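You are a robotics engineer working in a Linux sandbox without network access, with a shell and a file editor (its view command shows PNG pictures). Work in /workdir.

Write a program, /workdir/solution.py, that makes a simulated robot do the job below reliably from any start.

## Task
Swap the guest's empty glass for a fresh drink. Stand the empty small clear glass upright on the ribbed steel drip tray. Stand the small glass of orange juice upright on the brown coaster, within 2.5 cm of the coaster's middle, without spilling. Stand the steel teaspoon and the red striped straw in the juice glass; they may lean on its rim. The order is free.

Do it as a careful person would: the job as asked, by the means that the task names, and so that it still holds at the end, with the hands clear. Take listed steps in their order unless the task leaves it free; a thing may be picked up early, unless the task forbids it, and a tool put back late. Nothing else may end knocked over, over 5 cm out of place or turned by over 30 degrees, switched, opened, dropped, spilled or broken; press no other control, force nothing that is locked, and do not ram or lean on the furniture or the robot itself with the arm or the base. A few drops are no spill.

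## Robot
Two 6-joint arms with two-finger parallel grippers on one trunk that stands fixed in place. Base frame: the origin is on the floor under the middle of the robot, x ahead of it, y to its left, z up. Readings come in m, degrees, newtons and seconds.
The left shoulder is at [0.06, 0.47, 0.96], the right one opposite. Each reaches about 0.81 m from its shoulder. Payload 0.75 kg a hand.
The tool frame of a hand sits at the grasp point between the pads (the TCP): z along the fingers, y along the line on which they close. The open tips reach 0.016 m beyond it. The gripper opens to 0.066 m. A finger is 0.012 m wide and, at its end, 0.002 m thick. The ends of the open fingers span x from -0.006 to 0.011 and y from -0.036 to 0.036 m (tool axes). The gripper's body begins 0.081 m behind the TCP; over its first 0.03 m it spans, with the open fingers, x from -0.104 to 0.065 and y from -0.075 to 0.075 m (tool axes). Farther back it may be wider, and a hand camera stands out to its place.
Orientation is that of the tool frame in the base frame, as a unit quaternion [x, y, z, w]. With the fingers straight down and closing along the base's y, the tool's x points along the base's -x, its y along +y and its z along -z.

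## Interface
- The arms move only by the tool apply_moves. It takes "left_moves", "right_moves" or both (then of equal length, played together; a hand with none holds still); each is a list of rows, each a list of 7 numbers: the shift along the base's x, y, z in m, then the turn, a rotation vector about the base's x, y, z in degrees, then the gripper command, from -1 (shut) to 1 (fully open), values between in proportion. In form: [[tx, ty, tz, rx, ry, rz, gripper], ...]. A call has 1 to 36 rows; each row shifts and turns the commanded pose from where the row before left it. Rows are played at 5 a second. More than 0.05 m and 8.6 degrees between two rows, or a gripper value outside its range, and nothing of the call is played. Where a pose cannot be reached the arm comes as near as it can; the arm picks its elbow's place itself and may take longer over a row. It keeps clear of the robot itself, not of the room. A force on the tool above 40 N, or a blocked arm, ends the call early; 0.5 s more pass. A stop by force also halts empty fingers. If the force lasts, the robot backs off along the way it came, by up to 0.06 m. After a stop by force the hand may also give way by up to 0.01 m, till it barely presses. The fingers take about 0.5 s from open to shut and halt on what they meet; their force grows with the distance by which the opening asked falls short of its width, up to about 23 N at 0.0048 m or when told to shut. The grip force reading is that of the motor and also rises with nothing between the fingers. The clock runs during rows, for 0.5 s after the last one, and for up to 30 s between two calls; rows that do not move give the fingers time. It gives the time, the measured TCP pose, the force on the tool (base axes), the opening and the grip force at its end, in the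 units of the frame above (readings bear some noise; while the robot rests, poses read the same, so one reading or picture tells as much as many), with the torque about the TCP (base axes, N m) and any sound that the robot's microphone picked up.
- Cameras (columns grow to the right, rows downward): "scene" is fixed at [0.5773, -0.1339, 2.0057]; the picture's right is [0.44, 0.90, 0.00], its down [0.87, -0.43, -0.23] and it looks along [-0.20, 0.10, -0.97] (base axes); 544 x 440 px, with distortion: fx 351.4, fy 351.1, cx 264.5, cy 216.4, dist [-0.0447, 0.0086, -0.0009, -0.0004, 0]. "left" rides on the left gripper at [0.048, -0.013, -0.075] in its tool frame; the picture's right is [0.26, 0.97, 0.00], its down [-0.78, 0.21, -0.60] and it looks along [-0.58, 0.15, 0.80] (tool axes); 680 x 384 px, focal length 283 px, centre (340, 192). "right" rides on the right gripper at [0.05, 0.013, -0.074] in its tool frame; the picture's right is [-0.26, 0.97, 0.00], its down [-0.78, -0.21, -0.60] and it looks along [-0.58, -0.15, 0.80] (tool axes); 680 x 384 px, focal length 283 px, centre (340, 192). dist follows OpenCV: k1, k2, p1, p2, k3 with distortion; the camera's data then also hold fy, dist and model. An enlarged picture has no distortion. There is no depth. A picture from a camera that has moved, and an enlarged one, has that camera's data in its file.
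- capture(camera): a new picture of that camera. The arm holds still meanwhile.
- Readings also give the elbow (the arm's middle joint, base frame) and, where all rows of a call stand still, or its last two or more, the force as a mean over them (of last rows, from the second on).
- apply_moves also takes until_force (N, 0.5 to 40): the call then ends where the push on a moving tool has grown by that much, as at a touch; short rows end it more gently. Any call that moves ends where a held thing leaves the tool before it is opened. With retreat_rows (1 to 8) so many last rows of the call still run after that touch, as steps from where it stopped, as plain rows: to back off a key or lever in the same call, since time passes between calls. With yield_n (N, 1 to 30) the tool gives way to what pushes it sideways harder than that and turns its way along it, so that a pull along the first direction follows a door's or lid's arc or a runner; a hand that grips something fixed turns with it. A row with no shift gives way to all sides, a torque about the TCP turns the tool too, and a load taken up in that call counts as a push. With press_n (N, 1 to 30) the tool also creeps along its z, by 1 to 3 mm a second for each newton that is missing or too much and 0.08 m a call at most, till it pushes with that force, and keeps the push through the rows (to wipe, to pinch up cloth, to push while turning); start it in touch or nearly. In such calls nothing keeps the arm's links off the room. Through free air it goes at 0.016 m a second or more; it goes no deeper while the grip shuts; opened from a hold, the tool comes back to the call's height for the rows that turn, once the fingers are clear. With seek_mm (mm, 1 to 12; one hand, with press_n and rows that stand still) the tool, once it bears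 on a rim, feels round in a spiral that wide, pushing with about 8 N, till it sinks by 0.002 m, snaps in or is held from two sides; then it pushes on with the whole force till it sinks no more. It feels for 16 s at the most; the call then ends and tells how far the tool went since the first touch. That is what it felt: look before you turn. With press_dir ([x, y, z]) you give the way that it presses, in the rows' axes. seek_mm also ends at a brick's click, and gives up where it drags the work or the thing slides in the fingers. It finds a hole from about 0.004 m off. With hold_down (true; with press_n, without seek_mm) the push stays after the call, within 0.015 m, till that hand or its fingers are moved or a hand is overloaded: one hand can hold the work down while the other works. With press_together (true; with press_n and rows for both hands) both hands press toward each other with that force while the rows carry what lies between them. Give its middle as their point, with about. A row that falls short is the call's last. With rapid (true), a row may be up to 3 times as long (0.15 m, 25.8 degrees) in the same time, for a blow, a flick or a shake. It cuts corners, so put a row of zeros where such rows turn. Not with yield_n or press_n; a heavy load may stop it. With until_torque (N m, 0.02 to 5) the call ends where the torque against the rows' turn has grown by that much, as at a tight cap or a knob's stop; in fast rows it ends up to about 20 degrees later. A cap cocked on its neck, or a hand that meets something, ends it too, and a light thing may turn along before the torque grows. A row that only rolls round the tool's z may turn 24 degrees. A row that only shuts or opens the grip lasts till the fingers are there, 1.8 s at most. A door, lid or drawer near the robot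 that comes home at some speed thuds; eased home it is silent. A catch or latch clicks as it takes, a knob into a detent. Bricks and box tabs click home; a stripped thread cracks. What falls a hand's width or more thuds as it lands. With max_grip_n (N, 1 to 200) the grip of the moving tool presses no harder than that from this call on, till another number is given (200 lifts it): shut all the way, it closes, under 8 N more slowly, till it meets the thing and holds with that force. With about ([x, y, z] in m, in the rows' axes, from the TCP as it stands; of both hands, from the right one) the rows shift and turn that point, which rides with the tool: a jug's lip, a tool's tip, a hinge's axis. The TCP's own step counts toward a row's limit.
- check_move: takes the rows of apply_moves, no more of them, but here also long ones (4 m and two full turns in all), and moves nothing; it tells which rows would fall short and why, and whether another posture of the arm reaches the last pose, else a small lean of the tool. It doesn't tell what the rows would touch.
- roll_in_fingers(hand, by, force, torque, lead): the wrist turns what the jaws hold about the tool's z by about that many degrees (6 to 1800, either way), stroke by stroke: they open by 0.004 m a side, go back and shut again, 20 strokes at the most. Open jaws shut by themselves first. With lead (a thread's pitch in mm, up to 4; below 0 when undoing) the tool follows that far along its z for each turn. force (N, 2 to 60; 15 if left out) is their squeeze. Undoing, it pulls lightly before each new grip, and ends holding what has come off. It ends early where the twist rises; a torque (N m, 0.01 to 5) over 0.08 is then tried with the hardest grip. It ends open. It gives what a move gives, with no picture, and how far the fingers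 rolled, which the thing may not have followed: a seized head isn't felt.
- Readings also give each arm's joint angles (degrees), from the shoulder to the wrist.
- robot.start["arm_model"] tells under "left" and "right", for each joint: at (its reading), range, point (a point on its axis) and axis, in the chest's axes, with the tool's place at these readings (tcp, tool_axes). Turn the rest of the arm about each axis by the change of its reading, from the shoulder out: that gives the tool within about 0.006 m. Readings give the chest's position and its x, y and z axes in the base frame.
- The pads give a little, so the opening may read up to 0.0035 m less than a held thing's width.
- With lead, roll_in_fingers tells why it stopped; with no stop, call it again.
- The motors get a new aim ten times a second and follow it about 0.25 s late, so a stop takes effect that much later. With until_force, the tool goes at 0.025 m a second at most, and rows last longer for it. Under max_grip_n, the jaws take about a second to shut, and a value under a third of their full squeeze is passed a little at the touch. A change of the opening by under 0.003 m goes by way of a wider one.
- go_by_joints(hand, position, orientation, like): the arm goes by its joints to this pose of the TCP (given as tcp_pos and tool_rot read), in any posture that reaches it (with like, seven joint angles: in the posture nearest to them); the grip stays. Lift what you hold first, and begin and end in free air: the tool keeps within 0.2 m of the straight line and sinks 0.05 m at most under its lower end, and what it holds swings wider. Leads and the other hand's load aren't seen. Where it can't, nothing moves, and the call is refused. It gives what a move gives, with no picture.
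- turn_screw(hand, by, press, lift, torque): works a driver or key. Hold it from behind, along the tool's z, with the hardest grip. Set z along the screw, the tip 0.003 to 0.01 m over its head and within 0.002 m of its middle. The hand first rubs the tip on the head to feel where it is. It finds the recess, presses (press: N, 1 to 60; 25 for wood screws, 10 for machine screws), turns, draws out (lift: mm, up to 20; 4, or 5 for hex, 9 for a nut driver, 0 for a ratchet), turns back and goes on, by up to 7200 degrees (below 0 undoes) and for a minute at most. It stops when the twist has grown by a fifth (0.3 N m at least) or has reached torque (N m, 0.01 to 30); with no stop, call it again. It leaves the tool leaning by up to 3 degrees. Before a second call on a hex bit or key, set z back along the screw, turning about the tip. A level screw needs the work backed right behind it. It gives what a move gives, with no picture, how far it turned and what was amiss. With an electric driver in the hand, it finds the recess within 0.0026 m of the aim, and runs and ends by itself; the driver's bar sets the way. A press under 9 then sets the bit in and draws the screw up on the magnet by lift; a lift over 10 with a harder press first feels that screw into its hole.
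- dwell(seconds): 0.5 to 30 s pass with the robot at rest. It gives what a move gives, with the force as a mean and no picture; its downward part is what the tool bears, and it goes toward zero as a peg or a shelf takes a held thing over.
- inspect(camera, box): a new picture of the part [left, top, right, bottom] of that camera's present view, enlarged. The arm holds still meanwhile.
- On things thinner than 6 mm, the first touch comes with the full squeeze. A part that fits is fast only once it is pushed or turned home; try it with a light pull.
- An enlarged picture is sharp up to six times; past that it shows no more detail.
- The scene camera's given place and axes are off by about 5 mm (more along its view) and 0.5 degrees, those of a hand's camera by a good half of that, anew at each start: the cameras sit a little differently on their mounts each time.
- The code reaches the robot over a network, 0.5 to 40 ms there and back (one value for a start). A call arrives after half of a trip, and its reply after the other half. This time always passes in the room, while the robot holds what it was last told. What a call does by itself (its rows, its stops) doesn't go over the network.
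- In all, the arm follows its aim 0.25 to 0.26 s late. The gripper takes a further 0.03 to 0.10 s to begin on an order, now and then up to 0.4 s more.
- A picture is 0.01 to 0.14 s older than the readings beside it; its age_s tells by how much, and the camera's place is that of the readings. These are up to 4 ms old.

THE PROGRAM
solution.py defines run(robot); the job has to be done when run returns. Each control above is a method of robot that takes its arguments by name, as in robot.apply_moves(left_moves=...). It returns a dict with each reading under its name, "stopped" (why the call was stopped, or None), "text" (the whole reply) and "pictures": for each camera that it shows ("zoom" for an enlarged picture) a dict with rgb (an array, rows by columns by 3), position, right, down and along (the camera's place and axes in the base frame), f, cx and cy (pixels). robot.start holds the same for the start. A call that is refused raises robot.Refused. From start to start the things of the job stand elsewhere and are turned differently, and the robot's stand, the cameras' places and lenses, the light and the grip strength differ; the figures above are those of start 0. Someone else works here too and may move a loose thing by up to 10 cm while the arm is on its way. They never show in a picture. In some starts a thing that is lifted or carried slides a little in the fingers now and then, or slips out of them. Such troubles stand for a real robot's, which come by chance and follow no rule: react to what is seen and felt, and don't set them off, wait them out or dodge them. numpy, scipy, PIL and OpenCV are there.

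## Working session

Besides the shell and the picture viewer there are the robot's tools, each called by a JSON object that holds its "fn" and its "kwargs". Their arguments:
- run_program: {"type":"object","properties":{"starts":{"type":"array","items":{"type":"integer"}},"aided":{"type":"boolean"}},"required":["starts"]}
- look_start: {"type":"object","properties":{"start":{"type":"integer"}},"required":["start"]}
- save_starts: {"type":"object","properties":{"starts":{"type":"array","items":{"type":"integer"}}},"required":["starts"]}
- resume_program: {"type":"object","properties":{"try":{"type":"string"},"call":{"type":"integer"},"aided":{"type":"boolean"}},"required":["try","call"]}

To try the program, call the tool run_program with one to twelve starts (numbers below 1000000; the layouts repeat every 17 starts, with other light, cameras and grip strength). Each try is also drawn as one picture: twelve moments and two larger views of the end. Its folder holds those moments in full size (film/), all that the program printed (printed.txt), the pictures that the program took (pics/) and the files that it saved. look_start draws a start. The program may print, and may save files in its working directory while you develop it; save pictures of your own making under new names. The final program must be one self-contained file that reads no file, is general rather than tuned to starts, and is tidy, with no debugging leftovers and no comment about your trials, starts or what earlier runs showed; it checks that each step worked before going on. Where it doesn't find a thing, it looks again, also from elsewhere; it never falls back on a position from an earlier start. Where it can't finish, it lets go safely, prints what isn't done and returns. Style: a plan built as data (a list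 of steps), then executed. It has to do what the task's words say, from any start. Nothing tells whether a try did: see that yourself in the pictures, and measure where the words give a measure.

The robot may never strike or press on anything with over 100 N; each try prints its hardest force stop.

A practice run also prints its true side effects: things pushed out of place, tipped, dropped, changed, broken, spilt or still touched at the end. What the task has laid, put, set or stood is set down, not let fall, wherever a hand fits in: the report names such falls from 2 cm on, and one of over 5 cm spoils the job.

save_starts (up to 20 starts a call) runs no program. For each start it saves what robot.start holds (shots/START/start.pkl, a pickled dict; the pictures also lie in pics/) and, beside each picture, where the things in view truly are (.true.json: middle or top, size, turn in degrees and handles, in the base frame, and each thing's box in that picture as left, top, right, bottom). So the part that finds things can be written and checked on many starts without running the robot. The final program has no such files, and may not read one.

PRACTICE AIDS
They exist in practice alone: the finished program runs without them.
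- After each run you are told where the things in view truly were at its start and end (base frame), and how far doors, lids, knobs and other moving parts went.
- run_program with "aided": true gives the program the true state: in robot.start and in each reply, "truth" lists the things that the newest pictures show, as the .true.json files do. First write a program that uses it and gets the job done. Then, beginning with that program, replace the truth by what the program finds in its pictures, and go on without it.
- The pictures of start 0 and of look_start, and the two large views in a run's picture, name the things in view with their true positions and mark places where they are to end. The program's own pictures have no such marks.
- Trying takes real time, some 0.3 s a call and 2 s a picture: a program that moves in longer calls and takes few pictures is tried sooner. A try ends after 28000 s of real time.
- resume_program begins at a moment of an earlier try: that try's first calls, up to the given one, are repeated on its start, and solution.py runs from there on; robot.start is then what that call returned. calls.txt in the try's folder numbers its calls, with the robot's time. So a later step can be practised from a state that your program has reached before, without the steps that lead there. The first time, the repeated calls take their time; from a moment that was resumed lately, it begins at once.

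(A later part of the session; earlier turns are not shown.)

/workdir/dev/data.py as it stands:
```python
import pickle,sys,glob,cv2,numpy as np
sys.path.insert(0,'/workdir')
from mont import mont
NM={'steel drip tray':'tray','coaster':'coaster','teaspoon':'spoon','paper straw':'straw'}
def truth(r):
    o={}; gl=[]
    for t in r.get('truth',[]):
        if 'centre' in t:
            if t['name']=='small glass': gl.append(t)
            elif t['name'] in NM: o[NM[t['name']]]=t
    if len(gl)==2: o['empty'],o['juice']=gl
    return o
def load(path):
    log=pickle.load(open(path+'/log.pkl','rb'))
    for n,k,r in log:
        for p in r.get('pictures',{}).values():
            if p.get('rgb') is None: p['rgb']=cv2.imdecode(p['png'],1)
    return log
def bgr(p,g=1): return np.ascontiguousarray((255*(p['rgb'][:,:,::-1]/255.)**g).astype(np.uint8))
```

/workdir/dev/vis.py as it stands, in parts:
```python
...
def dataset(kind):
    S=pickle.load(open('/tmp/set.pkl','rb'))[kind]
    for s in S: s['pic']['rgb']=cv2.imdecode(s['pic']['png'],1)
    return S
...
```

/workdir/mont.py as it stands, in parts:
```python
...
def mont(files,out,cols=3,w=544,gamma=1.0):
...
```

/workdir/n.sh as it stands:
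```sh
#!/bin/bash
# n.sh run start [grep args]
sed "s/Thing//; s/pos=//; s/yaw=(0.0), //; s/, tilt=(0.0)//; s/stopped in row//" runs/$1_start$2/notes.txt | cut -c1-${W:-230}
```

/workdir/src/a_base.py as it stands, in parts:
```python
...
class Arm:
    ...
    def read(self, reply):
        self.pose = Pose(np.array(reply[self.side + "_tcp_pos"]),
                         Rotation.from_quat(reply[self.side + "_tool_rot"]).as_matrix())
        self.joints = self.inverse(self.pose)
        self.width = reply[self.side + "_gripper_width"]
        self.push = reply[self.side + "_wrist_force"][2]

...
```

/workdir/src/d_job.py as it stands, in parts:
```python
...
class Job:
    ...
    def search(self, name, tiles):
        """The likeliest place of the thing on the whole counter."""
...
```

View /tmp/a.png

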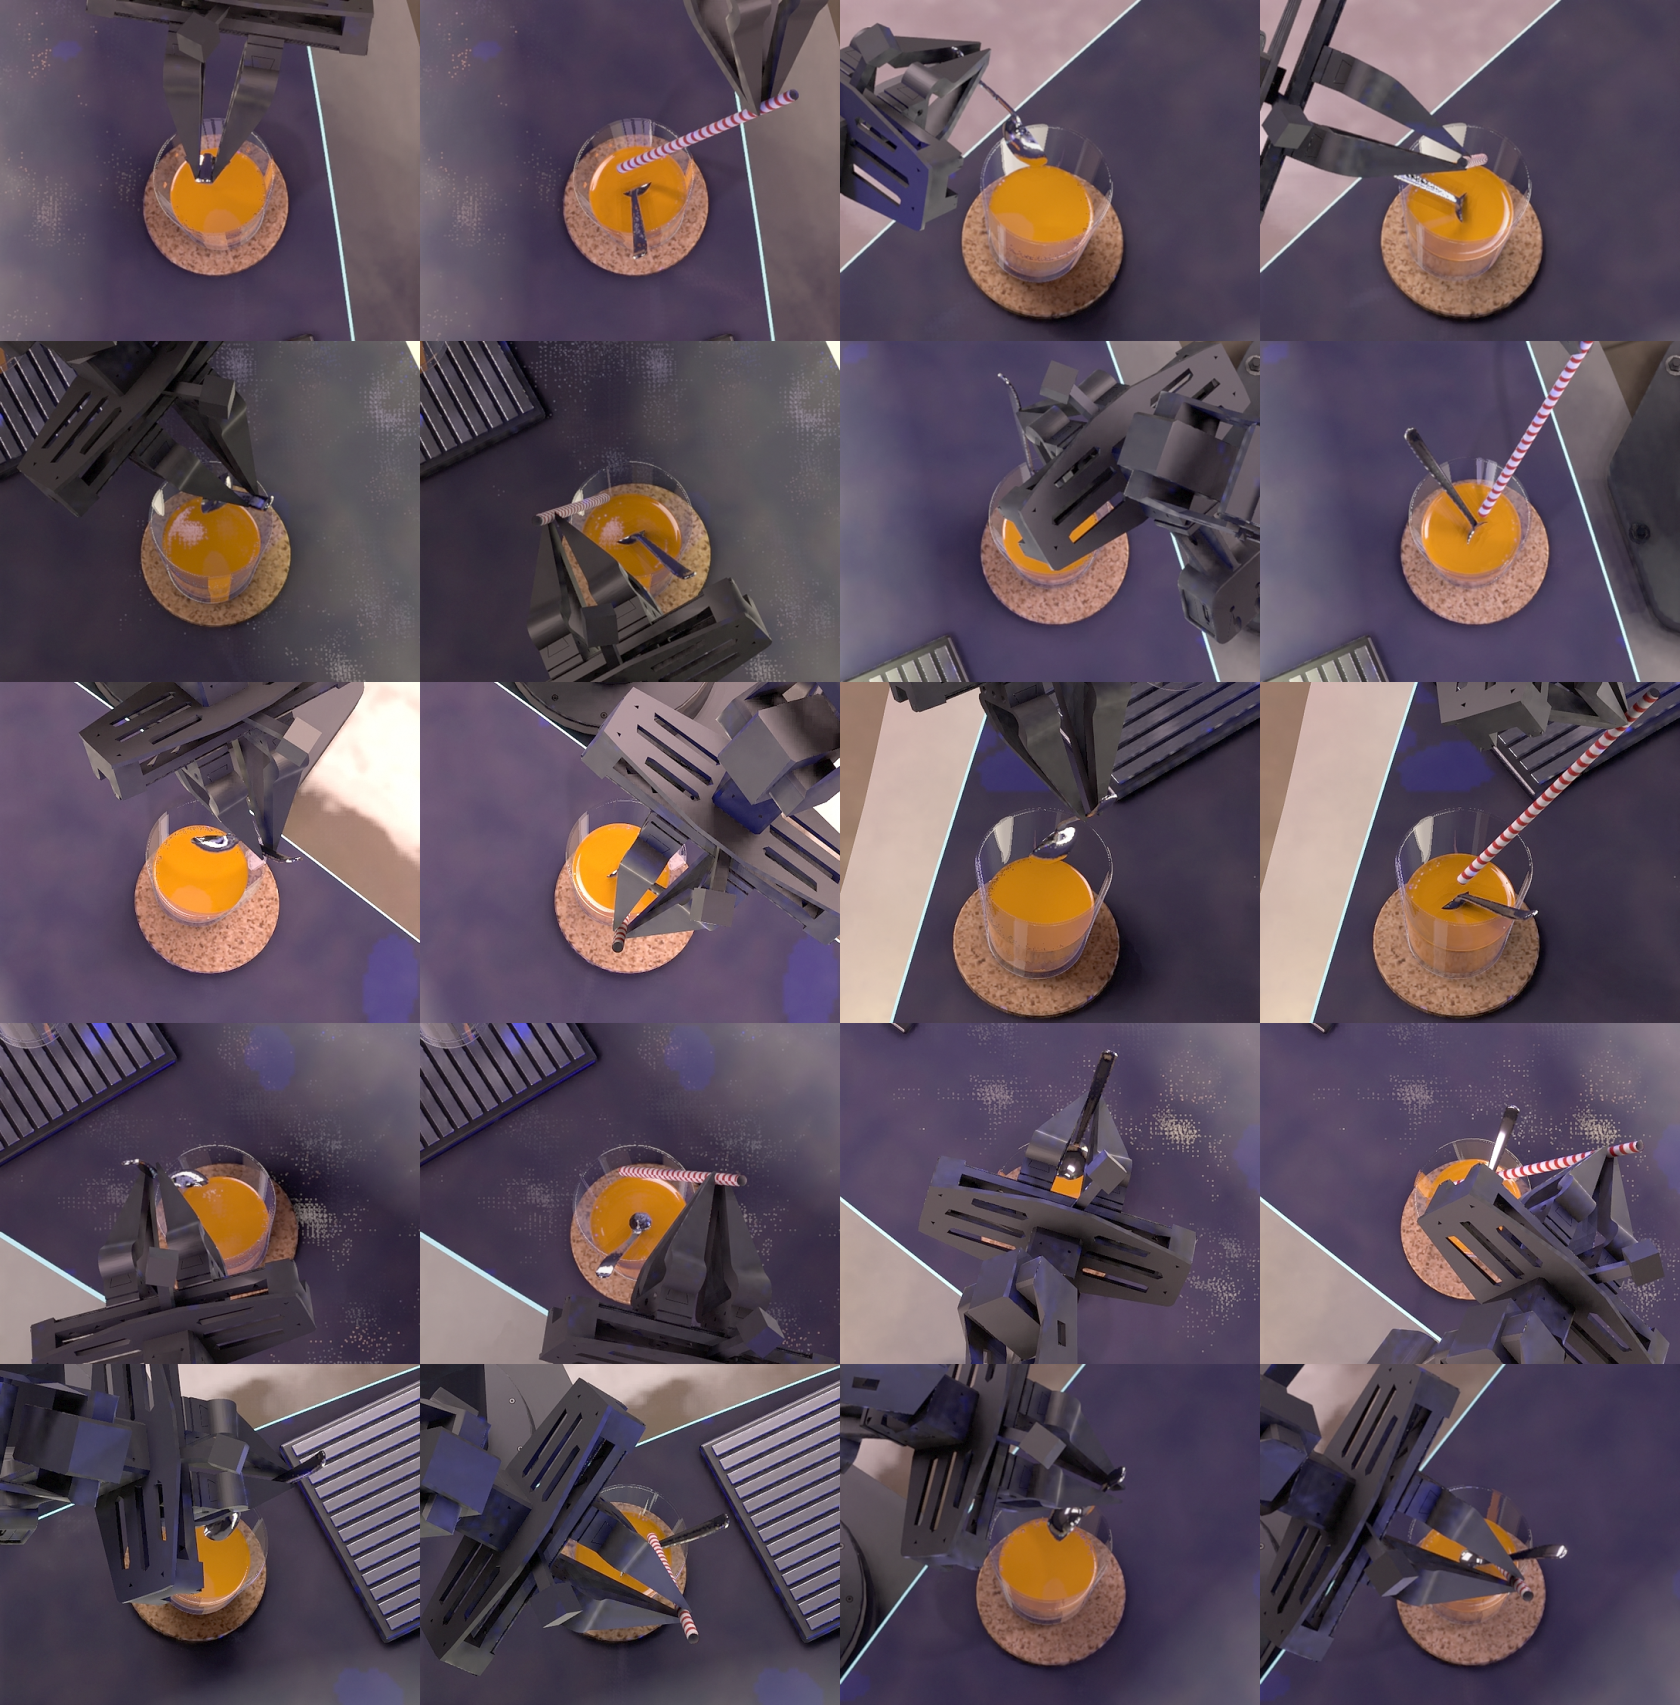

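```bash
cd /workdir && cat > /tmp/v4.py <<'E'
exec(open('dev/vis.py').read())
S=dataset('entry')
ims=[]
for s in S[:20]:
    log=pickle.load(open('runs/'+s['run']+'/log.pkl','rb'))
    near=[(j,log[j][0],{k:v for k,v in log[j][1].items() if k in('camera','box')}) for j in range(s['i']-3,s['i']+3)]
    for j,n,k in near:
        if k.get('camera') in('left','right'):
            p=list(log[j][2]['pictures'].values())[0]; p['rgb']=cv2.imdecode(p['png'],1); ims.append(bgr(p,.7))
print(near,len(ims))
if ims: mont(ims[:20],'/tmp/a.png',4,420)
E
python3 /tmp/v4.py; grep -h "entry" runs/010*/notes.txt | cut -c1-220
```

```text
[(179, 'apply_moves', {}), (180, 'apply_moves', {}), (181, 'apply_moves', {}), (182, 'inspect', {'camera': 'scene', 'box': [230, 166, 319, 238]}), (183, 'apply_moves', {}), (184, 'apply_moves', {})] 0
[123 184s c49] entry tcp [0.405, 0.092, 1.107] miss [0, 0, 0] w 6.7 | true [0.401, 0.101, 1.077] yaw 148.0 tilt 75 z [1.007, 1.147] | mine [0.408, 0.101, 1.079] yaw 140 el 70 footz 1.013
[154 224s c53] entry tcp [0.323, 0.086, 1.162] miss [1, 0, 3] w 4.5 | true [0.346, 0.112, 1.118] yaw -150.0 tilt 96 z [1.03, 1.207] | mine [0.345, 0.109, 1.104] yaw 20 el 63 footz 1.017
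[90 123s c37] entry tcp [0.486, -0.046, 1.108] miss [0, -1, -4] w 6.5 | true [0.487, -0.05, 1.071] yaw -172.0 tilt 67 z [1.004, 1.139] | mine [0.484, -0.043, 1.075] yaw -179 el 69 footz 1.009
[119 162s c40] entry tcp [0.516, -0.078, 1.162] miss [1, -1, -3] w 4.3 | true [0.5, -0.068, 1.09] yaw 165.0 tilt 63 z [1.002, 1.179] | mine [0.499, -0.063, 1.098] yaw 161 el 63 footz 1.011
[95 139s c47] entry tcp [0.434, -0.038, 1.107] miss [0, 0, -2] w 6.4 | true [0.436, -0.037, 1.078] yaw 159.0 tilt 69 z [1.009, 1.146] | mine [0.435, -0.034, 1.077] yaw 160 el 70 footz 1.011
[125 179s c51] entry tcp [0.406, -0.094, 1.164] miss [1, 1, 1] w 4.4 | true [0.414, -0.068, 1.096] yaw 101.0 tilt 73 z [1.008, 1.184] | mine [0.414, -0.068, 1.102] yaw 100 el 63 footz 1.014
[114 150s c52] entry tcp [0.483, -0.004, 1.108] miss [0, 0, 0] w 6.4 | true [0.482, 0.002, 1.084] yaw -148.0 tilt 74 z [1.014, 1.153] | mine [0.483, -0.003, 1.078] yaw -160 el 70 footz 1.013
[144 189s c56] entry tcp [0.409, 0.043, 1.166] miss [0, 0, 2] w 4.6 | true [0.431, 0.034, 1.107] yaw -52.0 tilt 67 z [1.018, 1.195] | mine [0.429, 0.029, 1.103] yaw -59 el 63 footz 1.015
[91 142s c53] entry tcp [0.418, 0.11, 1.106] miss [0, 0, -1] w 6.9 | true [0.428, 0.131, 1.061] yaw 18.0 tilt 103 z [0.991, 1.132] | mine [0.428, 0.124, 1.077] yaw 19 el 70 footz 1.011
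[121 183s c57] entry tcp [0.411, 0.07, 1.157] miss [0, 0, -1] w 4.7 | true [0.436, 0.103, 1.106] yaw -120.0 tilt 98 z [1.017, 1.196] | mine [0.439, 0.098, 1.1] yaw 60 el 63 footz 1.012
[148 201s c59] entry tcp [0.472, 0.109, 1.102] miss [1, 1, -5] w 1.3 | true [0.477, 0.13, 1.067] yaw 77.0 tilt 90 z [0.996, 1.138] | mine [0.482, 0.126, 1.074] yaw 39 el 70 footz 1.008
[179 259s c94] entry tcp [0.447, 0.116, 1.114] miss [1, -1, 1] w 6.4 | true [0.452, 0.112, 1.078] yaw 80.0 tilt 77 z [1.007, 1.148] | mine [0.45, 0.118, 1.08] yaw 101 el 70 footz 1.014
[207 295s c97] entry tcp [0.358, 0.086, 1.161] miss [0, 0, 1] w 4.8 | true [0.387, 0.117, 1.099] yaw -153.0 tilt 103 z [1.009, 1.189] | mine [0.382, 0.11, 1.102] yaw 20 el 63 footz 1.014
[86 126s c43] entry tcp [0.474, 0.265, 1.112] miss [1, 0, 1] w 5.9 | true [0.481, 0.277, 1.088] yaw -86.0 tilt 72 z [1.018, 1.158] | mine [0.48, 0.265, 1.08] yaw -81 el 70 footz 1.014
[147 205s c56] entry tcp [0.52, 0.285, 1.167] miss [0, 0, 0] w 4.5 | true [0.513, 0.275, 1.106] yaw 36.0 tilt 60 z [1.018, 1.193] | mine [0.508, 0.266, 1.101] yaw -141 el 63 footz 1.013
[115 162s c54] entry tcp [0.425, 0.248, 1.113] miss [1, 0, 0] w 7.1 | true [0.423, 0.246, 1.073] yaw 133.0 tilt 72 z [1.004, 1.143] | mine [0.425, 0.249, 1.079] yaw 120 el 70 footz 1.013
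[197 288s c80] entry tcp [0.456, 0.234, 1.169] miss [0, -1, 1] w 4.3 | true [0.439, 0.237, 1.101] yaw -31.0 tilt 70 z [1.01, 1.191] | mine [0.44, 0.244, 1.102] yaw 140 el 63 footz 1.015
[125 175s c43] entry tcp [0.482, 0.165, 1.115] miss [0, 0, 2] w 6.2 | true [0.486, 0.166, 1.085] yaw -157.0 tilt 71 z [1.017, 1.154] | mine [0.483, 0.161, 1.081] yaw -141 el 70 footz 1.015
[156 216s c47] entry tcp [0.395, 0.146, 1.154] miss [1, 1, -5] w 4.5 | true [0.419, 0.159, 1.099] yaw -1.0 tilt 92 z [1.007, 1.191] | mine [0.424, 0.159, 1.096] yaw -1 el 63 footz 1.008
[150 215s c57] entry tcp [0.47, 0.012, 1.108] miss [0, 0, -1] w 5.9 | true [0.478, 0.007, 1.104] yaw -99.0 tilt 73 z [1.036, 1.173] | mine [0.473, 0.013, 1.078] yaw -80 el 70 footz 1.012
[177 249s c60] entry tcp [0.41, 0.007, 1.162] miss [1, 0, 1] w 4.0 | true [0.434, 0.005, 1.121] yaw -23.0 tilt 73 z [1.027, 1.214] | mine [0.437, 0.011, 1.101] yaw -20 el 63 footz 1.013
[294 329s c94] entry tcp [0.583, 0.126, 1.111] miss [0, 0, 0] w 6.8 | true [0.594, 0.145, 1.043] yaw 86.0 tilt 100 z [0.972, 1.114] | mine [0.588, 0.127, 1.079] yaw 100 el 70 footz 1.013
[557 664s c225] entry tcp [0.536, 0.128, 1.164] miss [1, -1, 1] w 4.5 | true [0.586, 0.128, 1.084] yaw 10.0 tilt 116 z [0.994, 1.173] | mine [0.564, 0.135, 1.101] yaw 40 el 63 footz 1.013
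[597 707s c236] entry tcp [0.529, 0.091, 1.163] miss [1, -1, -1] w 4.7 | true [0.556, 0.104, 1.104] yaw 44.0 tilt 107 z [1.012, 1.196] | mine [0.556, 0.098, 1.1] yaw 41 el 63 footz 1.012
```

```bash
cd /workdir && ./n.sh 010 52 | grep -v "look ('tray\|look ('empty" | tail -n +28 | cut -c1-215 | head -64
```

```text
[72 106s c42] look ('straw', ([ 0.534, -0.291,  0.9  ]), yaw=(1.064), score=1.448) | true [0.529, -0.282, 0.903] yaw -118.0 tilt 0 z [0.9, 0.906]
[73 106s c42] look ('spoon', ([ 0.598, -0.113,  0.9  ]), yaw=(-2.617), score=1.601) | true [0.596, -0.103, 0.907] yaw -151.0 tilt 0 z [0.9, 0.914]
[73 106s c47] direct inf relayed 4.7 ('spoon', ([ 0.445, -0.105,  0.9  ]), yaw=(-1.178), score=0.0)
[73 106s c47] rod spoon right flip True pitch -35 roll 0 from 0.077
[75 117s c48] hand ('spoon', ([ 0.587, -0.109,  0.9  ]), yaw=(-2.600), score=0.633) tcp [0.531, -0.152, 0.945] miss [-2, -2, -9] w 65.9 | true [0.596, -0.103, 0.907] yaw -151.0 tilt 0 z [0.9, 0.914]
[77 119s c48] hand ('spoon', ([ 0.587, -0.108,  0.9  ]), yaw=(-2.600), score=0.580) tcp [0.523, -0.148, 0.946] miss [0, 0, -8] w 65.9 | true [0.596, -0.103, 0.907] yaw -151.0 tilt 0 z [0.9, 0.914]
[84 125s c48] touched nominal z 0.916 tcp [0.588, -0.108, 0.914] miss [0, 0, 0] w 29.9 | true [0.596, -0.103, 0.907] yaw -151.0 tilt 0 z [0.9, 0.914]
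[85 126s c48] shut tcp [0.588, -0.108, 0.914] miss [0, 0, 0] w 4.8 | true [0.596, -0.103, 0.907] yaw -151.0 tilt 2 z [0.899, 0.915]
[86 127s c48] lifted tcp [0.587, -0.107, 0.938] miss [1, 1, -8] w 6.0 | true [0.601, -0.096, 0.907] yaw -149.0 tilt 13 z [0.897, 0.918] | mine [0.587, -0.108, 0.928] yaw -149 el -1 footz 0.929
[87 128s c48] TROUBLE the right arm stopped:  4 (right hand): the held thing left the tool; the commanded pose is now the measured one | true [0.603, -0.101, 0.907] yaw -151.0 tilt 13 z [0.897, 0.918]
[91 135s c49] look ('coaster', ([0.446, 0.119, 0.9  ]), score=2.072) | true [0.445, 0.13, 0.903] yaw -95.0 tilt 0 z [0.9, 0.906]
[92 135s c49] look ('juice', ([0.444, 0.123, 0.906]), score=2.359) | true [0.442, 0.134, 0.949] yaw 175.0 tilt 0 z [0.906, 0.991]
[94 135s c49] look ('straw', ([ 0.534, -0.291,  0.9  ]), yaw=(1.064), score=1.446) | true [0.529, -0.282, 0.903] yaw -118.0 tilt 0 z [0.9, 0.906]
[107 135s c64] look ('spoon', ([ 0.606, -0.109,  0.9  ]), yaw=(-2.583), score=1.462) | true [0.603, -0.101, 0.907] yaw -151.0 tilt 13 z [0.897, 0.918]
[107 135s c69] direct inf relayed 4.7 ('spoon', ([ 0.445, -0.105,  0.9  ]), yaw=(-1.178), score=0.0)
[107 135s c69] rod spoon right flip True pitch -35 roll 0 from 0.077
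[109 162s c70] hand ('spoon', ([ 0.593, -0.107,  0.9  ]), yaw=(-2.583), score=0.523) tcp [0.53, -0.145, 0.942] miss [-2, -1, -11] w 65.9 | true [0.603, -0.101, 0.907] yaw -151.0 tilt 13 z [0.897, 0.918]
[116 168s c70] touched nominal z 0.916 tcp [0.593, -0.107, 0.915] miss [0, 0, 0] w 30.1 | true [0.603, -0.101, 0.907] yaw -151.0 tilt 13 z [0.897, 0.918]
[117 169s c70] shut tcp [0.593, -0.107, 0.915] miss [0, 0, 0] w 4.2 | true [0.603, -0.1, 0.907] yaw -151.0 tilt 10 z [0.897, 0.917]
[118 170s c70] lifted tcp [0.593, -0.107, 0.936] miss [0, 0, -11] w 4.2 | true [0.602, -0.1, 0.928] yaw -151.0 tilt 10 z [0.918, 0.938] | mine [0.593, -0.107, 0.925] yaw -148 el -1 footz 0.926
[119 172s c70] TROUBLE the right arm stopped:  7 (right hand): the held thing left the tool; the commanded pose is now the measured one | true [0.621, -0.09, 0.907] yaw -153.0 tilt 18 z [0.896, 0.919]
[123 179s c70] look ('coaster', ([0.446, 0.119, 0.9  ]), score=2.070) | true [0.445, 0.13, 0.903] yaw -95.0 tilt 0 z [0.9, 0.906]
[124 179s c70] look ('juice', ([0.443, 0.123, 0.906]), score=2.395) | true [0.442, 0.134, 0.949] yaw 175.0 tilt 0 z [0.906, 0.991]
[126 179s c71] look ('straw', ([ 0.534, -0.291,  0.9  ]), yaw=(1.064), score=1.448) | true [0.529, -0.282, 0.903] yaw -118.0 tilt 0 z [0.9, 0.906]
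[139 179s c86] look ('spoon', ([ 0.624, -0.098,  0.9  ]), yaw=(-2.670), score=1.608) | true [0.621, -0.09, 0.907] yaw -153.0 tilt 18 z [0.896, 0.919]
[139 179s c91] direct inf relayed 6.2 ('spoon', ([ 0.445, -0.105,  0.9  ]), yaw=(-1.178), score=0.0)
[139 179s c91] rod spoon right flip True pitch -35 roll 0 from 0.077
[141 206s c91] hand ('spoon', ([ 0.611, -0.095,  0.9  ]), yaw=(-2.687), score=0.553) tcp [0.542, -0.131, 0.944] miss [-2, -1, -9] w 65.8 | true [0.621, -0.09, 0.907] yaw -153.0 tilt 18 z [0.896, 0.919]
[148 213s c91] touched nominal z 0.916 tcp [0.611, -0.095, 0.915] miss [0, 0, 0] w 29.8 | true [0.621, -0.09, 0.907] yaw -153.0 tilt 18 z [0.896, 0.919]
[149 214s c91] shut tcp [0.611, -0.096, 0.915] miss [0, 0, 0] w 4.4 | true [0.621, -0.09, 0.907] yaw -152.0 tilt 17 z [0.896, 0.919]
[150 215s c91] lifted tcp [0.611, -0.095, 0.936] miss [0, 0, -11] w 4.4 | true [0.62, -0.09, 0.928] yaw -152.0 tilt 18 z [0.916, 0.94] | mine [0.611, -0.096, 0.925] yaw -154 el -1 footz 0.927
[158 226s c91] laid tcp [0.432, -0.1, 0.916] miss [0, 1, 0] w 30.0 | true [0.437, -0.084, 0.907] yaw -66.0 tilt 13 z [0.897, 0.918]
[162 233s c92] look ('coaster', ([0.446, 0.119, 0.9  ]), score=2.072) | true [0.445, 0.13, 0.903] yaw -95.0 tilt 0 z [0.9, 0.906]
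[163 233s c92] look ('juice', ([0.444, 0.123, 0.906]), score=2.381) | true [0.442, 0.134, 0.949] yaw 175.0 tilt 0 z [0.906, 0.991]
[165 233s c92] look ('straw', ([ 0.534, -0.291,  0.9  ]), yaw=(1.064), score=1.449) | true [0.529, -0.282, 0.903] yaw -118.0 tilt 0 z [0.9, 0.906]
[166 233s c93] look ('spoon', ([ 0.441, -0.095,  0.9  ]), yaw=(-1.143), score=1.590) | true [0.437, -0.084, 0.907] yaw -66.0 tilt 13 z [0.897, 0.918]
[167 233s c93] rod spoon left flip False pitch 30 roll 0 from 0.096
[169 242s c94] hand ('spoon', ([ 0.442, -0.075,  0.9       ]), yaw=(-1.073), score=0.526) tcp [0.407, -0.007, 0.946] miss [0, 2, -9] w 65.9 | true [0.437, -0.084, 0.907] yaw -66.0 tilt 13 z [0.897, 0.918]
[174 246s c94] touched nominal z 0.916 tcp [0.428, -0.046, 0.922] miss [0, 0, 0] w 30.1 | true [0.437, -0.084, 0.907] yaw -66.0 tilt 13 z [0.897, 0.918]
[175 248s c94] shut tcp [0.428, -0.046, 0.922] miss [0, 0, 0] w 6.4 | true [0.438, -0.084, 0.908] yaw -67.0 tilt 10 z [0.897, 0.918]
[176 249s c94] lifted tcp [0.428, -0.047, 0.942] miss [2, 0, -5] w 6.4 | true [0.439, -0.084, 0.927] yaw -67.0 tilt 13 z [0.915, 0.939] | mine [0.444, -0.075, 0.931] yaw -61 el 1 footz 0.930
[179 259s c94] entry tcp [0.447, 0.116, 1.114] miss [1, -1, 1] w 6.4 | true [0.452, 0.112, 1.078] yaw 80.0 tilt 77 z [1.007, 1.148] | mine [0.45, 0.118, 1.08] yaw 101 el 70 footz 1.014
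[180 259s c94] still ('juice', ([0.465, 0.118, 0.906]), score=0.584) | true [0.442, 0.134, 0.949] yaw 175.0 tilt 0 z [0.906, 0.991]
[182 262s c94] final tcp [0.444, 0.126, 1.02] miss [-1, 1, 1] w 6.4 | true [0.448, 0.122, 0.983] yaw 79.0 tilt 77 z [0.913, 1.054] | mine [0.447, 0.128, 0.985] yaw 100 el 70 footz 0.920
[183 263s c94] released tcp [0.444, 0.126, 1.019] miss [-1, 1, 0] w 24.5 | true [0.442, 0.116, 0.971] yaw 77.0 tilt 56 z [0.909, 1.032]
[185 270s c94] parked tcp [0.266, 0.645, 1.129] miss [0, 2, 9] w 24.5 | true [0.442, 0.116, 0.971] yaw 77.0 tilt 56 z [0.909, 1.032]
[187 270s c94] look ('coaster', ([0.446, 0.119, 0.9  ]), score=2.006) | true [0.445, 0.13, 0.903] yaw -95.0 tilt 0 z [0.9, 0.906]
[188 270s c95] look ('juice', ([0.443, 0.123, 0.906]), score=1.998) | true [0.442, 0.134, 0.949] yaw 175.0 tilt 0 z [0.906, 0.991]
[190 270s c95] look ('straw', ([ 0.534, -0.291,  0.9  ]), yaw=(1.064), score=1.445) | true [0.529, -0.282, 0.903] yaw -118.0 tilt 0 z [0.9, 0.906]
[191 270s c96] look ('spoon', ([0.443, 0.123, 0.906]), yaw=(-1.623), standing=True, score=0.995) | true [0.442, 0.116, 0.971] yaw 77.0 tilt 56 z [0.909, 1.032]
[192 270s c97] rod straw right flip False pitch 30 roll 0 from 0.160
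[194 277s c97] hand ('straw', ([ 0.515, -0.289,  0.9  ]), yaw=(1.117), score=0.886) tcp [0.47, -0.376, 0.953] miss [-2, 0, -2] w 65.9 | true [0.529, -0.282, 0.903] yaw -118.0 tilt 0 z [0.9, 0.906]
[201 283s c97] touched nominal z 0.916 tcp [0.485, -0.35, 0.916] miss [0, 0, 0] w 30.4 | true [0.529, -0.282, 0.903] yaw -118.0 tilt 0 z [0.9, 0.906]
[202 284s c97] shut tcp [0.486, -0.349, 0.916] miss [0, 1, 0] w 4.8 | true [0.526, -0.28, 0.903] yaw -118.0 tilt 17 z [0.899, 0.907]
[203 285s c97] lifted tcp [0.486, -0.35, 0.944] miss [1, 1, -2] w 4.8 | true [0.526, -0.28, 0.931] yaw -118.0 tilt 18 z [0.926, 0.935] | mine [0.515, -0.289, 0.93] yaw 64 el 1 footz 0.928
[207 295s c97] entry tcp [0.358, 0.086, 1.161] miss [0, 0, 1] w 4.8 | true [0.387, 0.117, 1.099] yaw -153.0 tilt 103 z [1.009, 1.189] | mine [0.382, 0.11, 1.102] yaw 20 el 63 footz 1.014
[208 295s c97] still ('juice', ([0.444, 0.122, 0.906]), score=1.917) | true [0.442, 0.134, 0.949] yaw 175.0 tilt 0 z [0.906, 0.991]
[210 298s c97] final tcp [0.37, 0.089, 1.069] miss [0, -1, 3] w 4.8 | true [0.403, 0.121, 1.007] yaw -154.0 tilt 104 z [0.918, 1.096] | mine [0.394, 0.113, 1.01] yaw 21 el 63 footz 0.923
[211 300s c97] released tcp [0.37, 0.089, 1.068] miss [0, -2, 2] w 23.5 | true [0.406, 0.12, 1.002] yaw -152.0 tilt 107 z [0.913, 1.091]
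[213 307s c97] parked tcp [0.264, -0.646, 1.137] miss [-2, -3, 17] w 23.5 | true [0.406, 0.12, 1.002] yaw -152.0 tilt 107 z [0.913, 1.091]
[215 307s c98] look ('coaster', ([0.445, 0.119, 0.9  ]), score=1.992) | true [0.444, 0.129, 0.903] yaw -95.0 tilt 0 z [0.9, 0.906]
[216 307s c98] look ('juice', ([0.442, 0.123, 0.906]), score=1.964) | true [0.442, 0.134, 0.949] yaw 175.0 tilt 0 z [0.906, 0.991]
[218 307s c99] look ('straw', ([0.442, 0.123, 0.906]), yaw=(-2.775), standing=True, score=0.995) | true [0.406, 0.12, 1.002] yaw -152.0 tilt 107 z [0.913, 1.091]
[219 307s c99] look ('spoon', ([0.442, 0.123, 0.906]), yaw=(-1.535), standing=True, score=0.999) | true [0.447, 0.115, 0.971] yaw 79.0 tilt 58 z [0.908, 1.035]
```

```bash
cd /workdir && ./n.sh 010 52 | head -36 | grep -v "look ('tray\|look ('s" | cut -c1-215; echo; ./n.sh 010 46 | grep -v "look ('tray\|look ('s" | head -46| cut -c1-215
```

```text
[16 7s c9] look ('coaster', ([0.461, 0.134, 0.9  ]), score=2.015) | true [0.46, 0.144, 0.903] yaw -90.0 tilt 0 z [0.9, 0.906]
[17 7s c10] look ('juice', ([ 0.438, -0.076,  0.9  ]), score=1.823) | true [0.435, -0.067, 0.943] yaw -152.0 tilt 0 z [0.9, 0.985]
[22 7s c12] look ('empty', ([0.463, 0.133, 0.906]), score=1.472) | true [0.46, 0.144, 0.949] yaw -90.0 tilt 0 z [0.906, 0.991]
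[24 7s c34] glass empty left side 1 tilt 28 cost 0.9
[26 45s c35] hand ('empty', ([0.456 , 0.152, 0.906]), score=0.494) tcp [0.453, 0.14, 1.026] miss [0, -1, -10] w 66.5 | true [0.46, 0.144, 0.949] yaw -90.0 tilt 0 z [0.906, 0.991]
[28 47s c37] hand ('empty', ([0.459, 0.150, 0.903]), score=0.509) tcp [0.448, 0.16, 1.034] miss [1, 0, -2] w 66.5 | true [0.46, 0.144, 0.949] yaw -90.0 tilt 0 z [0.906, 0.991]
[31 53s c37] before shut tcp [0.486, 0.175, 0.981] miss [1, -1, 0] w 45.9 | true [0.46, 0.144, 0.949] yaw -90.0 tilt 0 z [0.906, 0.991]
[32 55s c37] shut tcp [0.487, 0.173, 0.982] miss [1, -2, 1] w 5.2 | true [0.46, 0.144, 0.949] yaw -91.0 tilt 0 z [0.906, 0.992]
[33 56s c37] lifted tcp [0.49, 0.179, 1.002] miss [0, -1, -5] w 5.0 | true [0.465, 0.152, 0.967] yaw -91.0 tilt 3 z [0.922, 1.013]
[34 61s c37] carried tcp [0.622, 0.325, 1.006] miss [-2, 0, -1] w 2.7 | true [0.624, 0.285, 0.955] yaw -52.0 tilt 4 z [0.909, 1.001]
[41 66s c37] down nominal z 0.986 tcp [0.624, 0.324, 1.002] miss [-1, 0, 0] w 2.8 | true [0.624, 0.282, 0.954] yaw -53.0 tilt 0 z [0.911, 0.996]
[42 67s c37] open tcp [0.622, 0.324, 1.001] miss [-3, -1, -1] w 39.8 | true [0.624, 0.282, 0.954] yaw -53.0 tilt 0 z [0.911, 0.996]
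[46 73s c38] look ('coaster', ([0.446, 0.12 , 0.9  ]), score=2.183) | true [0.445, 0.13, 0.903] yaw -95.0 tilt 0 z [0.9, 0.906]
[47 73s c38] look ('juice', ([ 0.438, -0.076,  0.9  ]), score=1.825) | true [0.435, -0.067, 0.943] yaw -152.0 tilt 0 z [0.9, 0.985]
[48 73s c38] look ('empty', ([0.624, 0.272, 0.911]), score=0.977) | true [0.624, 0.282, 0.954] yaw -53.0 tilt 0 z [0.911, 0.996]
[50 73s c39] glass juice left side 1 tilt 44 cost 2.4
[52 81s c41] hand ('juice', ([ 0.434, -0.055,  0.901]), score=0.598) tcp [0.391, -0.004, 1.017] miss [-2, -2, -12] w 65.6 | true [0.435, -0.067, 0.943] yaw -152.0 tilt 0 z [0.9, 0.985]
[55 88s c41] before shut tcp [0.461, -0.03, 0.98] miss [0, 0, 0] w 45.9 | true [0.435, -0.067, 0.943] yaw -152.0 tilt 0 z [0.9, 0.985]
[56 89s c41] shut tcp [0.461, -0.029, 0.98] miss [1, 0, 0] w 6.7 | true [0.431, -0.067, 0.944] yaw -161.0 tilt 2 z [0.899, 0.988]
[57 90s c41] lifted tcp [0.461, -0.025, 0.996] miss [0, -1, -12] w 6.5 | true [0.433, -0.06, 0.957] yaw -161.0 tilt 4 z [0.912, 1.003]
[58 94s c41] carried tcp [0.479, 0.152, 1.017] miss [1, 0, 8] w 6.5 | true [0.444, 0.135, 0.971] yaw 174.0 tilt 3 z [0.926, 1.015]
[64 99s c41] down nominal z 0.986 tcp [0.478, 0.151, 0.994] miss [0, 0, 0] w 6.4 | true [0.442, 0.133, 0.949] yaw 175.0 tilt 1 z [0.905, 0.993]
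[65 100s c41] open tcp [0.478, 0.152, 0.994] miss [0, 0, 0] w 40.6 | true [0.442, 0.134, 0.949] yaw 175.0 tilt 0 z [0.906, 0.991]
[69 106s c42] look ('coaster', ([0.446, 0.119, 0.9  ]), score=2.065) | true [0.445, 0.13, 0.903] yaw -95.0 tilt 0 z [0.9, 0.906]
[70 106s c42] look ('juice', ([0.443, 0.124, 0.906]), score=2.373) | true [0.442, 0.134, 0.949] yaw 175.0 tilt 0 z [0.906, 0.991]
[71 106s c42] look ('empty', ([0.624, 0.272, 0.911]), score=0.936) | true [0.624, 0.282, 0.954] yaw -53.0 tilt 0 z [0.911, 0.996]
[73 106s c47] direct inf relayed 4.7 ('spoon', ([ 0.445, -0.105,  0.9  ]), yaw=(-1.178), score=0.0)

[16 9s c9] look ('coaster', ([0.375, 0.135, 0.9  ]), score=1.902) | true [0.375, 0.14, 0.903] yaw -90.0 tilt 0 z [0.9, 0.906]
[17 9s c10] look ('juice', ([ 0.498, -0.03 ,  0.9  ]), score=2.219) | true [0.498, -0.028, 0.943] yaw -159.0 tilt 0 z [0.9, 0.985]
[21 9s c12] look ('empty', ([0.375, 0.136, 0.906]), score=1.717) | true [0.375, 0.14, 0.949] yaw -90.0 tilt 0 z [0.906, 0.991]
[23 9s c33] glass empty left side 1 tilt 10 cost 0.1
[25 46s c35] hand ('empty', ([0.375, 0.142, 0.902 ]), score=0.563) tcp [0.373, 0.142, 1.035] miss [2, 1, -2] w 66.1 | true [0.375, 0.14, 0.949] yaw -90.0 tilt 0 z [0.906, 0.991]
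[28 52s c35] before shut tcp [0.403, 0.165, 0.979] miss [0, 0, 0] w 46.0 | true [0.375, 0.14, 0.949] yaw -90.0 tilt 0 z [0.906, 0.991]
[29 53s c35] shut tcp [0.403, 0.164, 0.98] miss [0, -2, 2] w 3.8 | true [0.376, 0.141, 0.949] yaw -91.0 tilt 1 z [0.905, 0.992]
[30 54s c35] lifted tcp [0.41, 0.17, 1.001] miss [3, -1, -5] w 3.5 | true [0.384, 0.148, 0.969] yaw -91.0 tilt 3 z [0.923, 1.014]
[31 58s c35] carried tcp [0.53, 0.318, 1.006] miss [-1, 0, 0] w 3.5 | true [0.515, 0.287, 0.974] yaw -67.0 tilt 3 z [0.929, 1.019]
[38 64s c35] down nominal z 0.984 tcp [0.532, 0.317, 0.984] miss [0, 0, 0] w 3.8 | true [0.516, 0.285, 0.954] yaw -68.0 tilt 0 z [0.911, 0.996]
[39 65s c35] open tcp [0.532, 0.317, 0.984] miss [0, -1, 0] w 39.8 | true [0.516, 0.285, 0.954] yaw -68.0 tilt 0 z [0.911, 0.996]
[43 70s c36] look ('coaster', ([0.374, 0.135, 0.9  ]), score=2.008) | true [0.375, 0.14, 0.903] yaw -90.0 tilt 0 z [0.9, 0.906]
[44 70s c36] look ('juice', ([ 0.498, -0.03 ,  0.9  ]), score=2.218) | true [0.498, -0.028, 0.943] yaw -159.0 tilt 0 z [0.9, 0.985]
[45 70s c36] look ('empty', ([0.513, 0.279, 0.911]), score=2.629) | true [0.516, 0.285, 0.954] yaw -68.0 tilt 0 z [0.911, 0.996]
[47 70s c37] glass juice left side -1 tilt 44 cost 2.4
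[49 77s c39] hand ('juice', ([ 0.500, -0.026,  0.901]), score=0.662) tcp [0.442, 0.036, 1.02] miss [-3, -2, -10] w 65.9 | true [0.498, -0.028, 0.943] yaw -159.0 tilt 0 z [0.9, 0.985]
[52 84s c39] before shut tcp [0.469, -0.046, 0.981] miss [0, 0, 1] w 46.1 | true [0.498, -0.028, 0.943] yaw -159.0 tilt 0 z [0.9, 0.985]
[53 86s c39] shut tcp [0.469, -0.046, 0.981] miss [0, 0, 2] w 6.5 | true [0.497, -0.037, 0.944] yaw -172.0 tilt 4 z [0.899, 0.99]
[54 87s c39] lifted tcp [0.467, -0.044, 0.993] miss [2, -2, -15] w 6.4 | true [0.495, -0.034, 0.955] yaw -172.0 tilt 3 z [0.91, 1.001]
[55 92s c39] carried tcp [0.365, 0.102, 1.02] miss [-1, -1, 12] w 6.4 | true [0.381, 0.126, 0.991] yaw -132.0 tilt 6 z [0.942, 1.039]
[65 99s c39] down nominal z 0.986 tcp [0.367, 0.103, 0.981] miss [0, 0, 0] w 6.2 | true [0.384, 0.126, 0.951] yaw -134.0 tilt 6 z [0.903, 0.999]
[66 100s c39] open tcp [0.368, 0.104, 0.981] miss [1, 0, 0] w 40.3 | true [0.387, 0.126, 0.949] yaw -141.0 tilt 0 z [0.906, 0.991]
[70 107s c39] look ('coaster', ([0.376, 0.135, 0.9  ]), score=1.794) | true [0.376, 0.14, 0.903] yaw -90.0 tilt 0 z [0.9, 0.906]
[71 107s c40] look ('juice', ([0.386, 0.122, 0.906]), score=1.963) | true [0.387, 0.126, 0.949] yaw -141.0 tilt 0 z [0.906, 0.991]
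[72 107s c40] look ('empty', ([0.513, 0.279, 0.911]), score=2.582) | true [0.516, 0.285, 0.954] yaw -68.0 tilt 0 z [0.911, 0.996]
[74 107s c45] direct inf relayed 3.9 ('spoon', ([ 0.445, -0.14 ,  0.9  ]), yaw=(-0.785), score=0.0)
[74 107s c45] rod spoon right flip False pitch -25 roll 0 from 0.077
[77 122s c46] hand ('spoon', ([ 0.532, -0.142,  0.9  ]), yaw=(2.827), score=0.620) tcp [0.545, -0.146, 0.949] miss [-2, -1, -8] w 65.8 | true [0.528, -0.139, 0.907] yaw 163.0 tilt 0 z [0.9, 0.914]
[87 131s c46] touched nominal z 0.917 tcp [0.533, -0.142, 0.919] miss [0, 0, 1] w 29.8 | true [0.528, -0.139, 0.907] yaw 163.0 tilt 0 z [0.9, 0.914]
[88 132s c46] shut tcp [0.533, -0.141, 0.92] miss [0, 0, 2] w 5.5 | true [0.528, -0.139, 0.908] yaw 162.0 tilt 0 z [0.9, 0.915]
[89 133s c46] lifted tcp [0.537, -0.14, 0.948] miss [3, 2, 1] w 5.5 | true [0.532, -0.138, 0.935] yaw 162.0 tilt 1 z [0.928, 0.943] | mine [0.536, -0.14, 0.937] yaw 162 el -1 footz 0.938
[99 150s c46] laid tcp [0.449, -0.139, 0.914] miss [0, 1, 0] w 29.7 | true [0.45, -0.137, 0.907] yaw -47.0 tilt 5 z [0.899, 0.915]
[103 156s c46] look ('coaster', ([0.376, 0.135, 0.9  ]), score=1.815) | true [0.376, 0.14, 0.903] yaw -90.0 tilt 0 z [0.9, 0.906]
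[104 156s c46] look ('juice', ([0.386, 0.122, 0.906]), score=1.963) | true [0.387, 0.126, 0.949] yaw -141.0 tilt 0 z [0.906, 0.991]
[105 156s c46] look ('empty', ([0.513, 0.279, 0.911]), score=2.591) | true [0.516, 0.285, 0.954] yaw -68.0 tilt 0 z [0.911, 0.996]
[108 156s c48] rod spoon right flip False pitch 10 roll 0 from 0.096
[110 164s c49] hand ('spoon', ([ 0.453, -0.144,  0.9  ]), yaw=(-0.837), score=0.546) tcp [0.411, -0.101, 0.953] miss [-6, -1, -7] w 65.4 | true [0.45, -0.137, 0.907] yaw -47.0 tilt 5 z [0.899, 0.915]
[116 169s c49] touched nominal z 0.916 tcp [0.434, -0.124, 0.919] miss [0, -1, 1] w 29.7 | true [0.45, -0.137, 0.907] yaw -47.0 tilt 5 z [0.899, 0.915]
[117 170s c49] shut tcp [0.434, -0.124, 0.92] miss [0, 0, 1] w 6.7 | true [0.447, -0.139, 0.907] yaw -49.0 tilt 2 z [0.899, 0.915]
[118 171s c49] lifted tcp [0.435, -0.123, 0.946] miss [1, 0, -1] w 6.7 | true [0.448, -0.138, 0.934] yaw -48.0 tilt 2 z [0.926, 0.941] | mine [0.454, -0.143, 0.935] yaw -48 el -0 footz 0.935
[123 184s c49] entry tcp [0.405, 0.092, 1.107] miss [0, 0, 0] w 6.7 | true [0.401, 0.101, 1.077] yaw 148.0 tilt 75 z [1.007, 1.147] | mine [0.408, 0.101, 1.079] yaw 140 el 70 footz 1.013
[124 184s c49] still ('juice', ([0.39 , 0.115, 0.906]), score=0.537) | true [0.387, 0.126, 0.949] yaw -141.0 tilt 0 z [0.906, 0.991]
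[126 188s c49] final tcp [0.396, 0.094, 1.015] miss [-2, -2, 2] w 6.7 | true [0.393, 0.102, 0.983] yaw 146.0 tilt 75 z [0.913, 1.053] | mine [0.399, 0.104, 0.987] yaw 140 el 70 footz 0.921
[127 189s c49] released tcp [0.397, 0.094, 1.015] miss [-2, -2, 2] w 23.8 | true [0.403, 0.121, 0.97] yaw 167.0 tilt 56 z [0.908, 1.033]
[130 199s c49] parked tcp [0.266, -0.646, 1.14] miss [-1, -3, 20] w 23.8 | true [0.403, 0.121, 0.97] yaw 167.0 tilt 56 z [0.908, 1.033]
[132 199s c50] look ('coaster', ([0.376, 0.135, 0.9  ]), score=1.851) | true [0.376, 0.14, 0.903] yaw -90.0 tilt 0 z [0.9, 0.906]
```

```bash
cd /workdir && cat > dev/along.py <<'E'
import re,glob,sys,numpy as np
def vec(s): return np.array([float(x) for x in re.findall(r'-?\d+\.?\d*(?:e-?\d+)?',s)])
rows=[]
for d in sorted(sum([glob.glob(f'runs/{r}_start*') for r in sys.argv[1].split(',')],[])):
    scene={}
    for l in open(d+'/notes.txt'):
        m=re.search(r"look Thing\('(\w+)', pos=\(\[(.*?)\]",l)
        if m: scene[m[1]]=vec(m[2])
        m=re.search(r'rod (\w+) (\w+) flip (\w+) pitch (\S+) roll (\S+)',l)
        if m: g=m.groups(); hands=[]
        m=re.search(r"hand Thing\('(spoon|straw)', pos=\(\[(.*?)\].*?score=([\d.]+).*tcp \[(.*?)\].*true \[(.*?)\]",l)
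        if m: hands.append((vec(m[2]),float(m[3]),vec(m[4]),vec(m[5])))
        m=re.search(r'lifted .*true \[(.*?)\] yaw (\S+).*mine \[(.*?)\] yaw (\S+)',l)
        if m: a=np.radians(float(m[4])); u=np.array([np.cos(a),np.sin(a),0]); t0=hands[-1][3]; lift=(vec(m[3])-vec(m[1]))@u
        m=re.search(r'entry .*true \[(.*?)\] yaw (\S+) tilt \S+ z \[(.*?)\].*mine \[(.*?)\] yaw (\S+) el (\S+) footz (\S+)',l)
        if m:
            ze=(vec(m[1])-vec(m[4]))[2]
            print(d[-2:],g[0],g[1][0],'p'+g[3],'r'+g[4],'hand',[int((h[0]-h[3])@u*1e3) for h in hands],'score',[h[1] for h in hands][-1],'scene',int((scene[g[0]]-t0)@u*1e3),'lift',int(lift*1e3),'z err',int(ze*1e3))
            rows.append([(hands[-1][0]-t0)@u,(scene[g[0]]-t0)@u,ze])
R=np.array(rows)*1e3; print(R.std(0),np.corrcoef(R.T).round(2))
A=np.c_[R[:,:2],np.ones(len(R))]; c=np.linalg.lstsq(A,R[:,2],rcond=None)[0]; print(c,(R[:,2]-A@c).std())
E
python3 dev/along.py 009,010
```

```text
Traceback (most recent call last):
  File "/workdir/dev/along.py", line 18, in <module>
    print(d[-2:],g[0],g[1][0],'p'+g[3],'r'+g[4],'hand',[int((h[0]-h[3])@u*1e3) for h in hands],'score',[h[1] for h in hands][-1],'scene',int((scene[g[0]]-t0)@u*1e3),'lift',int(lift*1e3),'z err',int(ze*1e3))
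                                                                                                                                              ~~~~~^^^^^^
KeyError: 'spoon'
```

```bash
cd /workdir && sed -i 's/look Thing\\(.(\\w+)., pos=/look Thing\\(.(\\w+).,\\s*pos=/' dev/along.py; grep -m2 "look.*spoon" runs/009_start32/notes.txt; grep -m2 "look.*spoon" runs/010_start46/notes.txt; grep -m1 "hand.*spoon" runs/009_start32/notes.txt
```

```text
[20 9s c2] look WEAK Thing('spoon', pos=([ 0.566, -0.295,  0.9  ]), yaw=(-0.244), score=0.709) | true [0.569, -0.286, 0.907] yaw -13.0 tilt 0 z [0.9, 0.914]
[23 9s c33] look Thing('spoon', pos=([ 0.528, -0.14 ,  0.9  ]), yaw=(2.862), score=1.674) | true [0.528, -0.139, 0.907] yaw 163.0 tilt 0 z [0.9, 0.914]
[47 70s c36] look Thing('spoon', pos=([ 0.528, -0.14 ,  0.9  ]), yaw=(2.862), score=1.677) | true [0.528, -0.139, 0.907] yaw 163.0 tilt 0 z [0.9, 0.914]
[69 83s c5] hand Thing('spoon', pos=([ 0.566, -0.292,  0.9  ]), yaw=(-0.279), score=0.502, tilt=(0.0)) tcp [0.495, -0.284, 0.977] miss [-4, -4, 19] w 65.7 | true [0.569, -0.286, 0.907] yaw -13.0 tilt 0 z [0.9, 0.914]
```

```bash
cd /workdir && sed -i 's/r"look Thing/r"look (?:WEAK )?Thing/' dev/along.py; python3 dev/along.py 009,010
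```

```text
32 spoon r p20 r0 hand [-1] score 0.502 scene 0 lift -1 z err 0
32 straw r p30 r0 hand [3] score 0.784 scene 4 lift 2 z err 4
33 spoon r p30 r0 hand [-20, -20] score 0.495 scene -14 lift -19 z err -24
33 straw r p10 r0 hand [0, 1] score 0.876 scene -7 lift 0 z err 0
34 spoon l p30 r7 hand [-1] score 0.415 scene 1 lift -1 z err -7
34 straw r p30 r7 hand [-2] score 0.81 scene 0 lift -2 z err -6
35 spoon l p30 r0 hand [-8] score 0.431 scene 0 lift -9 z err -8
35 straw r p30 r0 hand [-2] score 0.838 scene -4 lift -2 z err 6
36 spoon l p30 r-7 hand [0] score 0.439 scene -6 lift 0 z err 2
36 straw l p30 r0 hand [2, 3] score 0.885 scene 10 lift 2 z err -8
37 spoon l p30 r0 hand [2] score 0.537 scene 0 lift 2 z err 0
37 straw l p30 r0 hand [-11, -3, -10] score 0.874 scene -2 lift -10 z err -8
38 spoon r p30 r0 hand [4, 11] score 0.403 scene -1 lift 10 z err 9
38 straw r p20 r0 hand [1] score 0.891 scene 14 lift 1 z err 4
39 spoon r p10 r0 hand [7, 4] score 0.529 scene 1 lift 5 z err 4
39 straw r p20 r0 hand [0] score 0.804 scene 8 lift 0 z err -6
41 spoon r p20 r0 hand [3] score 0.407 scene 7 lift 3 z err 4
41 straw r p20 r0 hand [8, 9] score 0.849 scene -2 lift 9 z err 8
42 spoon r p20 r0 hand [-4] score 0.455 scene -1 lift -2 z err -2
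42 straw r p20 r0 hand [0] score 0.81 scene -2 lift -1 z err -2
45 spoon l p30 r0 hand [12] score 0.406 scene 0 lift 10 z err 0
45 straw l p30 r0 hand [-16, 6, 5] score 0.885 scene 1 lift 5 z err -4
46 spoon r p10 r0 hand [7] score 0.546 scene 0 lift 7 z err -2
46 straw r p20 r0 hand [-3, 1] score 0.876 scene 2 lift 1 z err 14
47 spoon r p20 r0 hand [0] score 0.608 scene 10 lift 1 z err -4
47 straw r p20 r0 hand [-4] score 0.939 scene 10 lift -3 z err -8
48 spoon r p20 r0 hand [2, 3] score 0.588 scene 2 lift 4 z err 1
48 straw r p20 r0 hand [-3, -3] score 0.907 scene 2 lift -3 z err -6
49 spoon r p10 r0 hand [-4, 2] score 0.638 scene 3 lift 0 z err 6
49 straw r p20 r0 hand [-1, 2] score 0.753 scene 9 lift 2 z err 4
50 spoon r p30 r0 hand [-4, -10] score 0.605 scene -5 lift -11 z err -16
50 straw r p30 r0 hand [6, 4] score 0.827 scene -9 lift 5 z err 6
51 spoon r p30 r0 hand [-6, -4] score 0.597 scene -2 lift -4 z err -7
52 spoon l p30 r0 hand [-5] score 0.526 scene 11 lift -5 z err -2
52 straw r p30 r0 hand [-12] score 0.886 scene -5 lift -12 z err -3
53 spoon l p30 r-7 hand [8, 8] score 0.64 scene -7 lift 8 z err 8
53 straw l p30 r0 hand [16, 19] score 0.781 scene -1 lift 19 z err 5
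54 spoon l p30 r0 hand [-3] score 0.654 scene 2 lift -4 z err -6
54 straw l p30 r0 hand [-5] score 0.776 scene 18 lift -5 z err -1
55 spoon l p30 r0 hand [8, 6] score 0.502 scene -3 lift 7 z err 4
55 straw r p10 r0 hand [0, 4] score 0.806 scene -1 lift 4 z err 2
56 spoon r p10 r0 hand [10, 11] score 0.611 scene 3 lift 11 z err 26
56 straw r p20 r0 hand [11] score 0.827 scene 4 lift 11 z err 20
61 spoon l p20 r7 hand [-36, -34] score 0.439 scene -5 lift -35 z err -36
61 straw l p30 r0 hand [-19, -19] score 0.57 scene -1 lift -19 z err -16
61 straw l p30 r0 hand [-1, 3] score 0.731 scene 2 lift 3 z err 4
[ 9.25354189  6.43580627 10.1613635 ] [[1.   0.18 0.83]
 [0.18 1.   0.2 ]
 [0.83 0.2  1.  ]]
[ 0.90095679  0.08626683 -0.77620261] 5.6384637724897635
```

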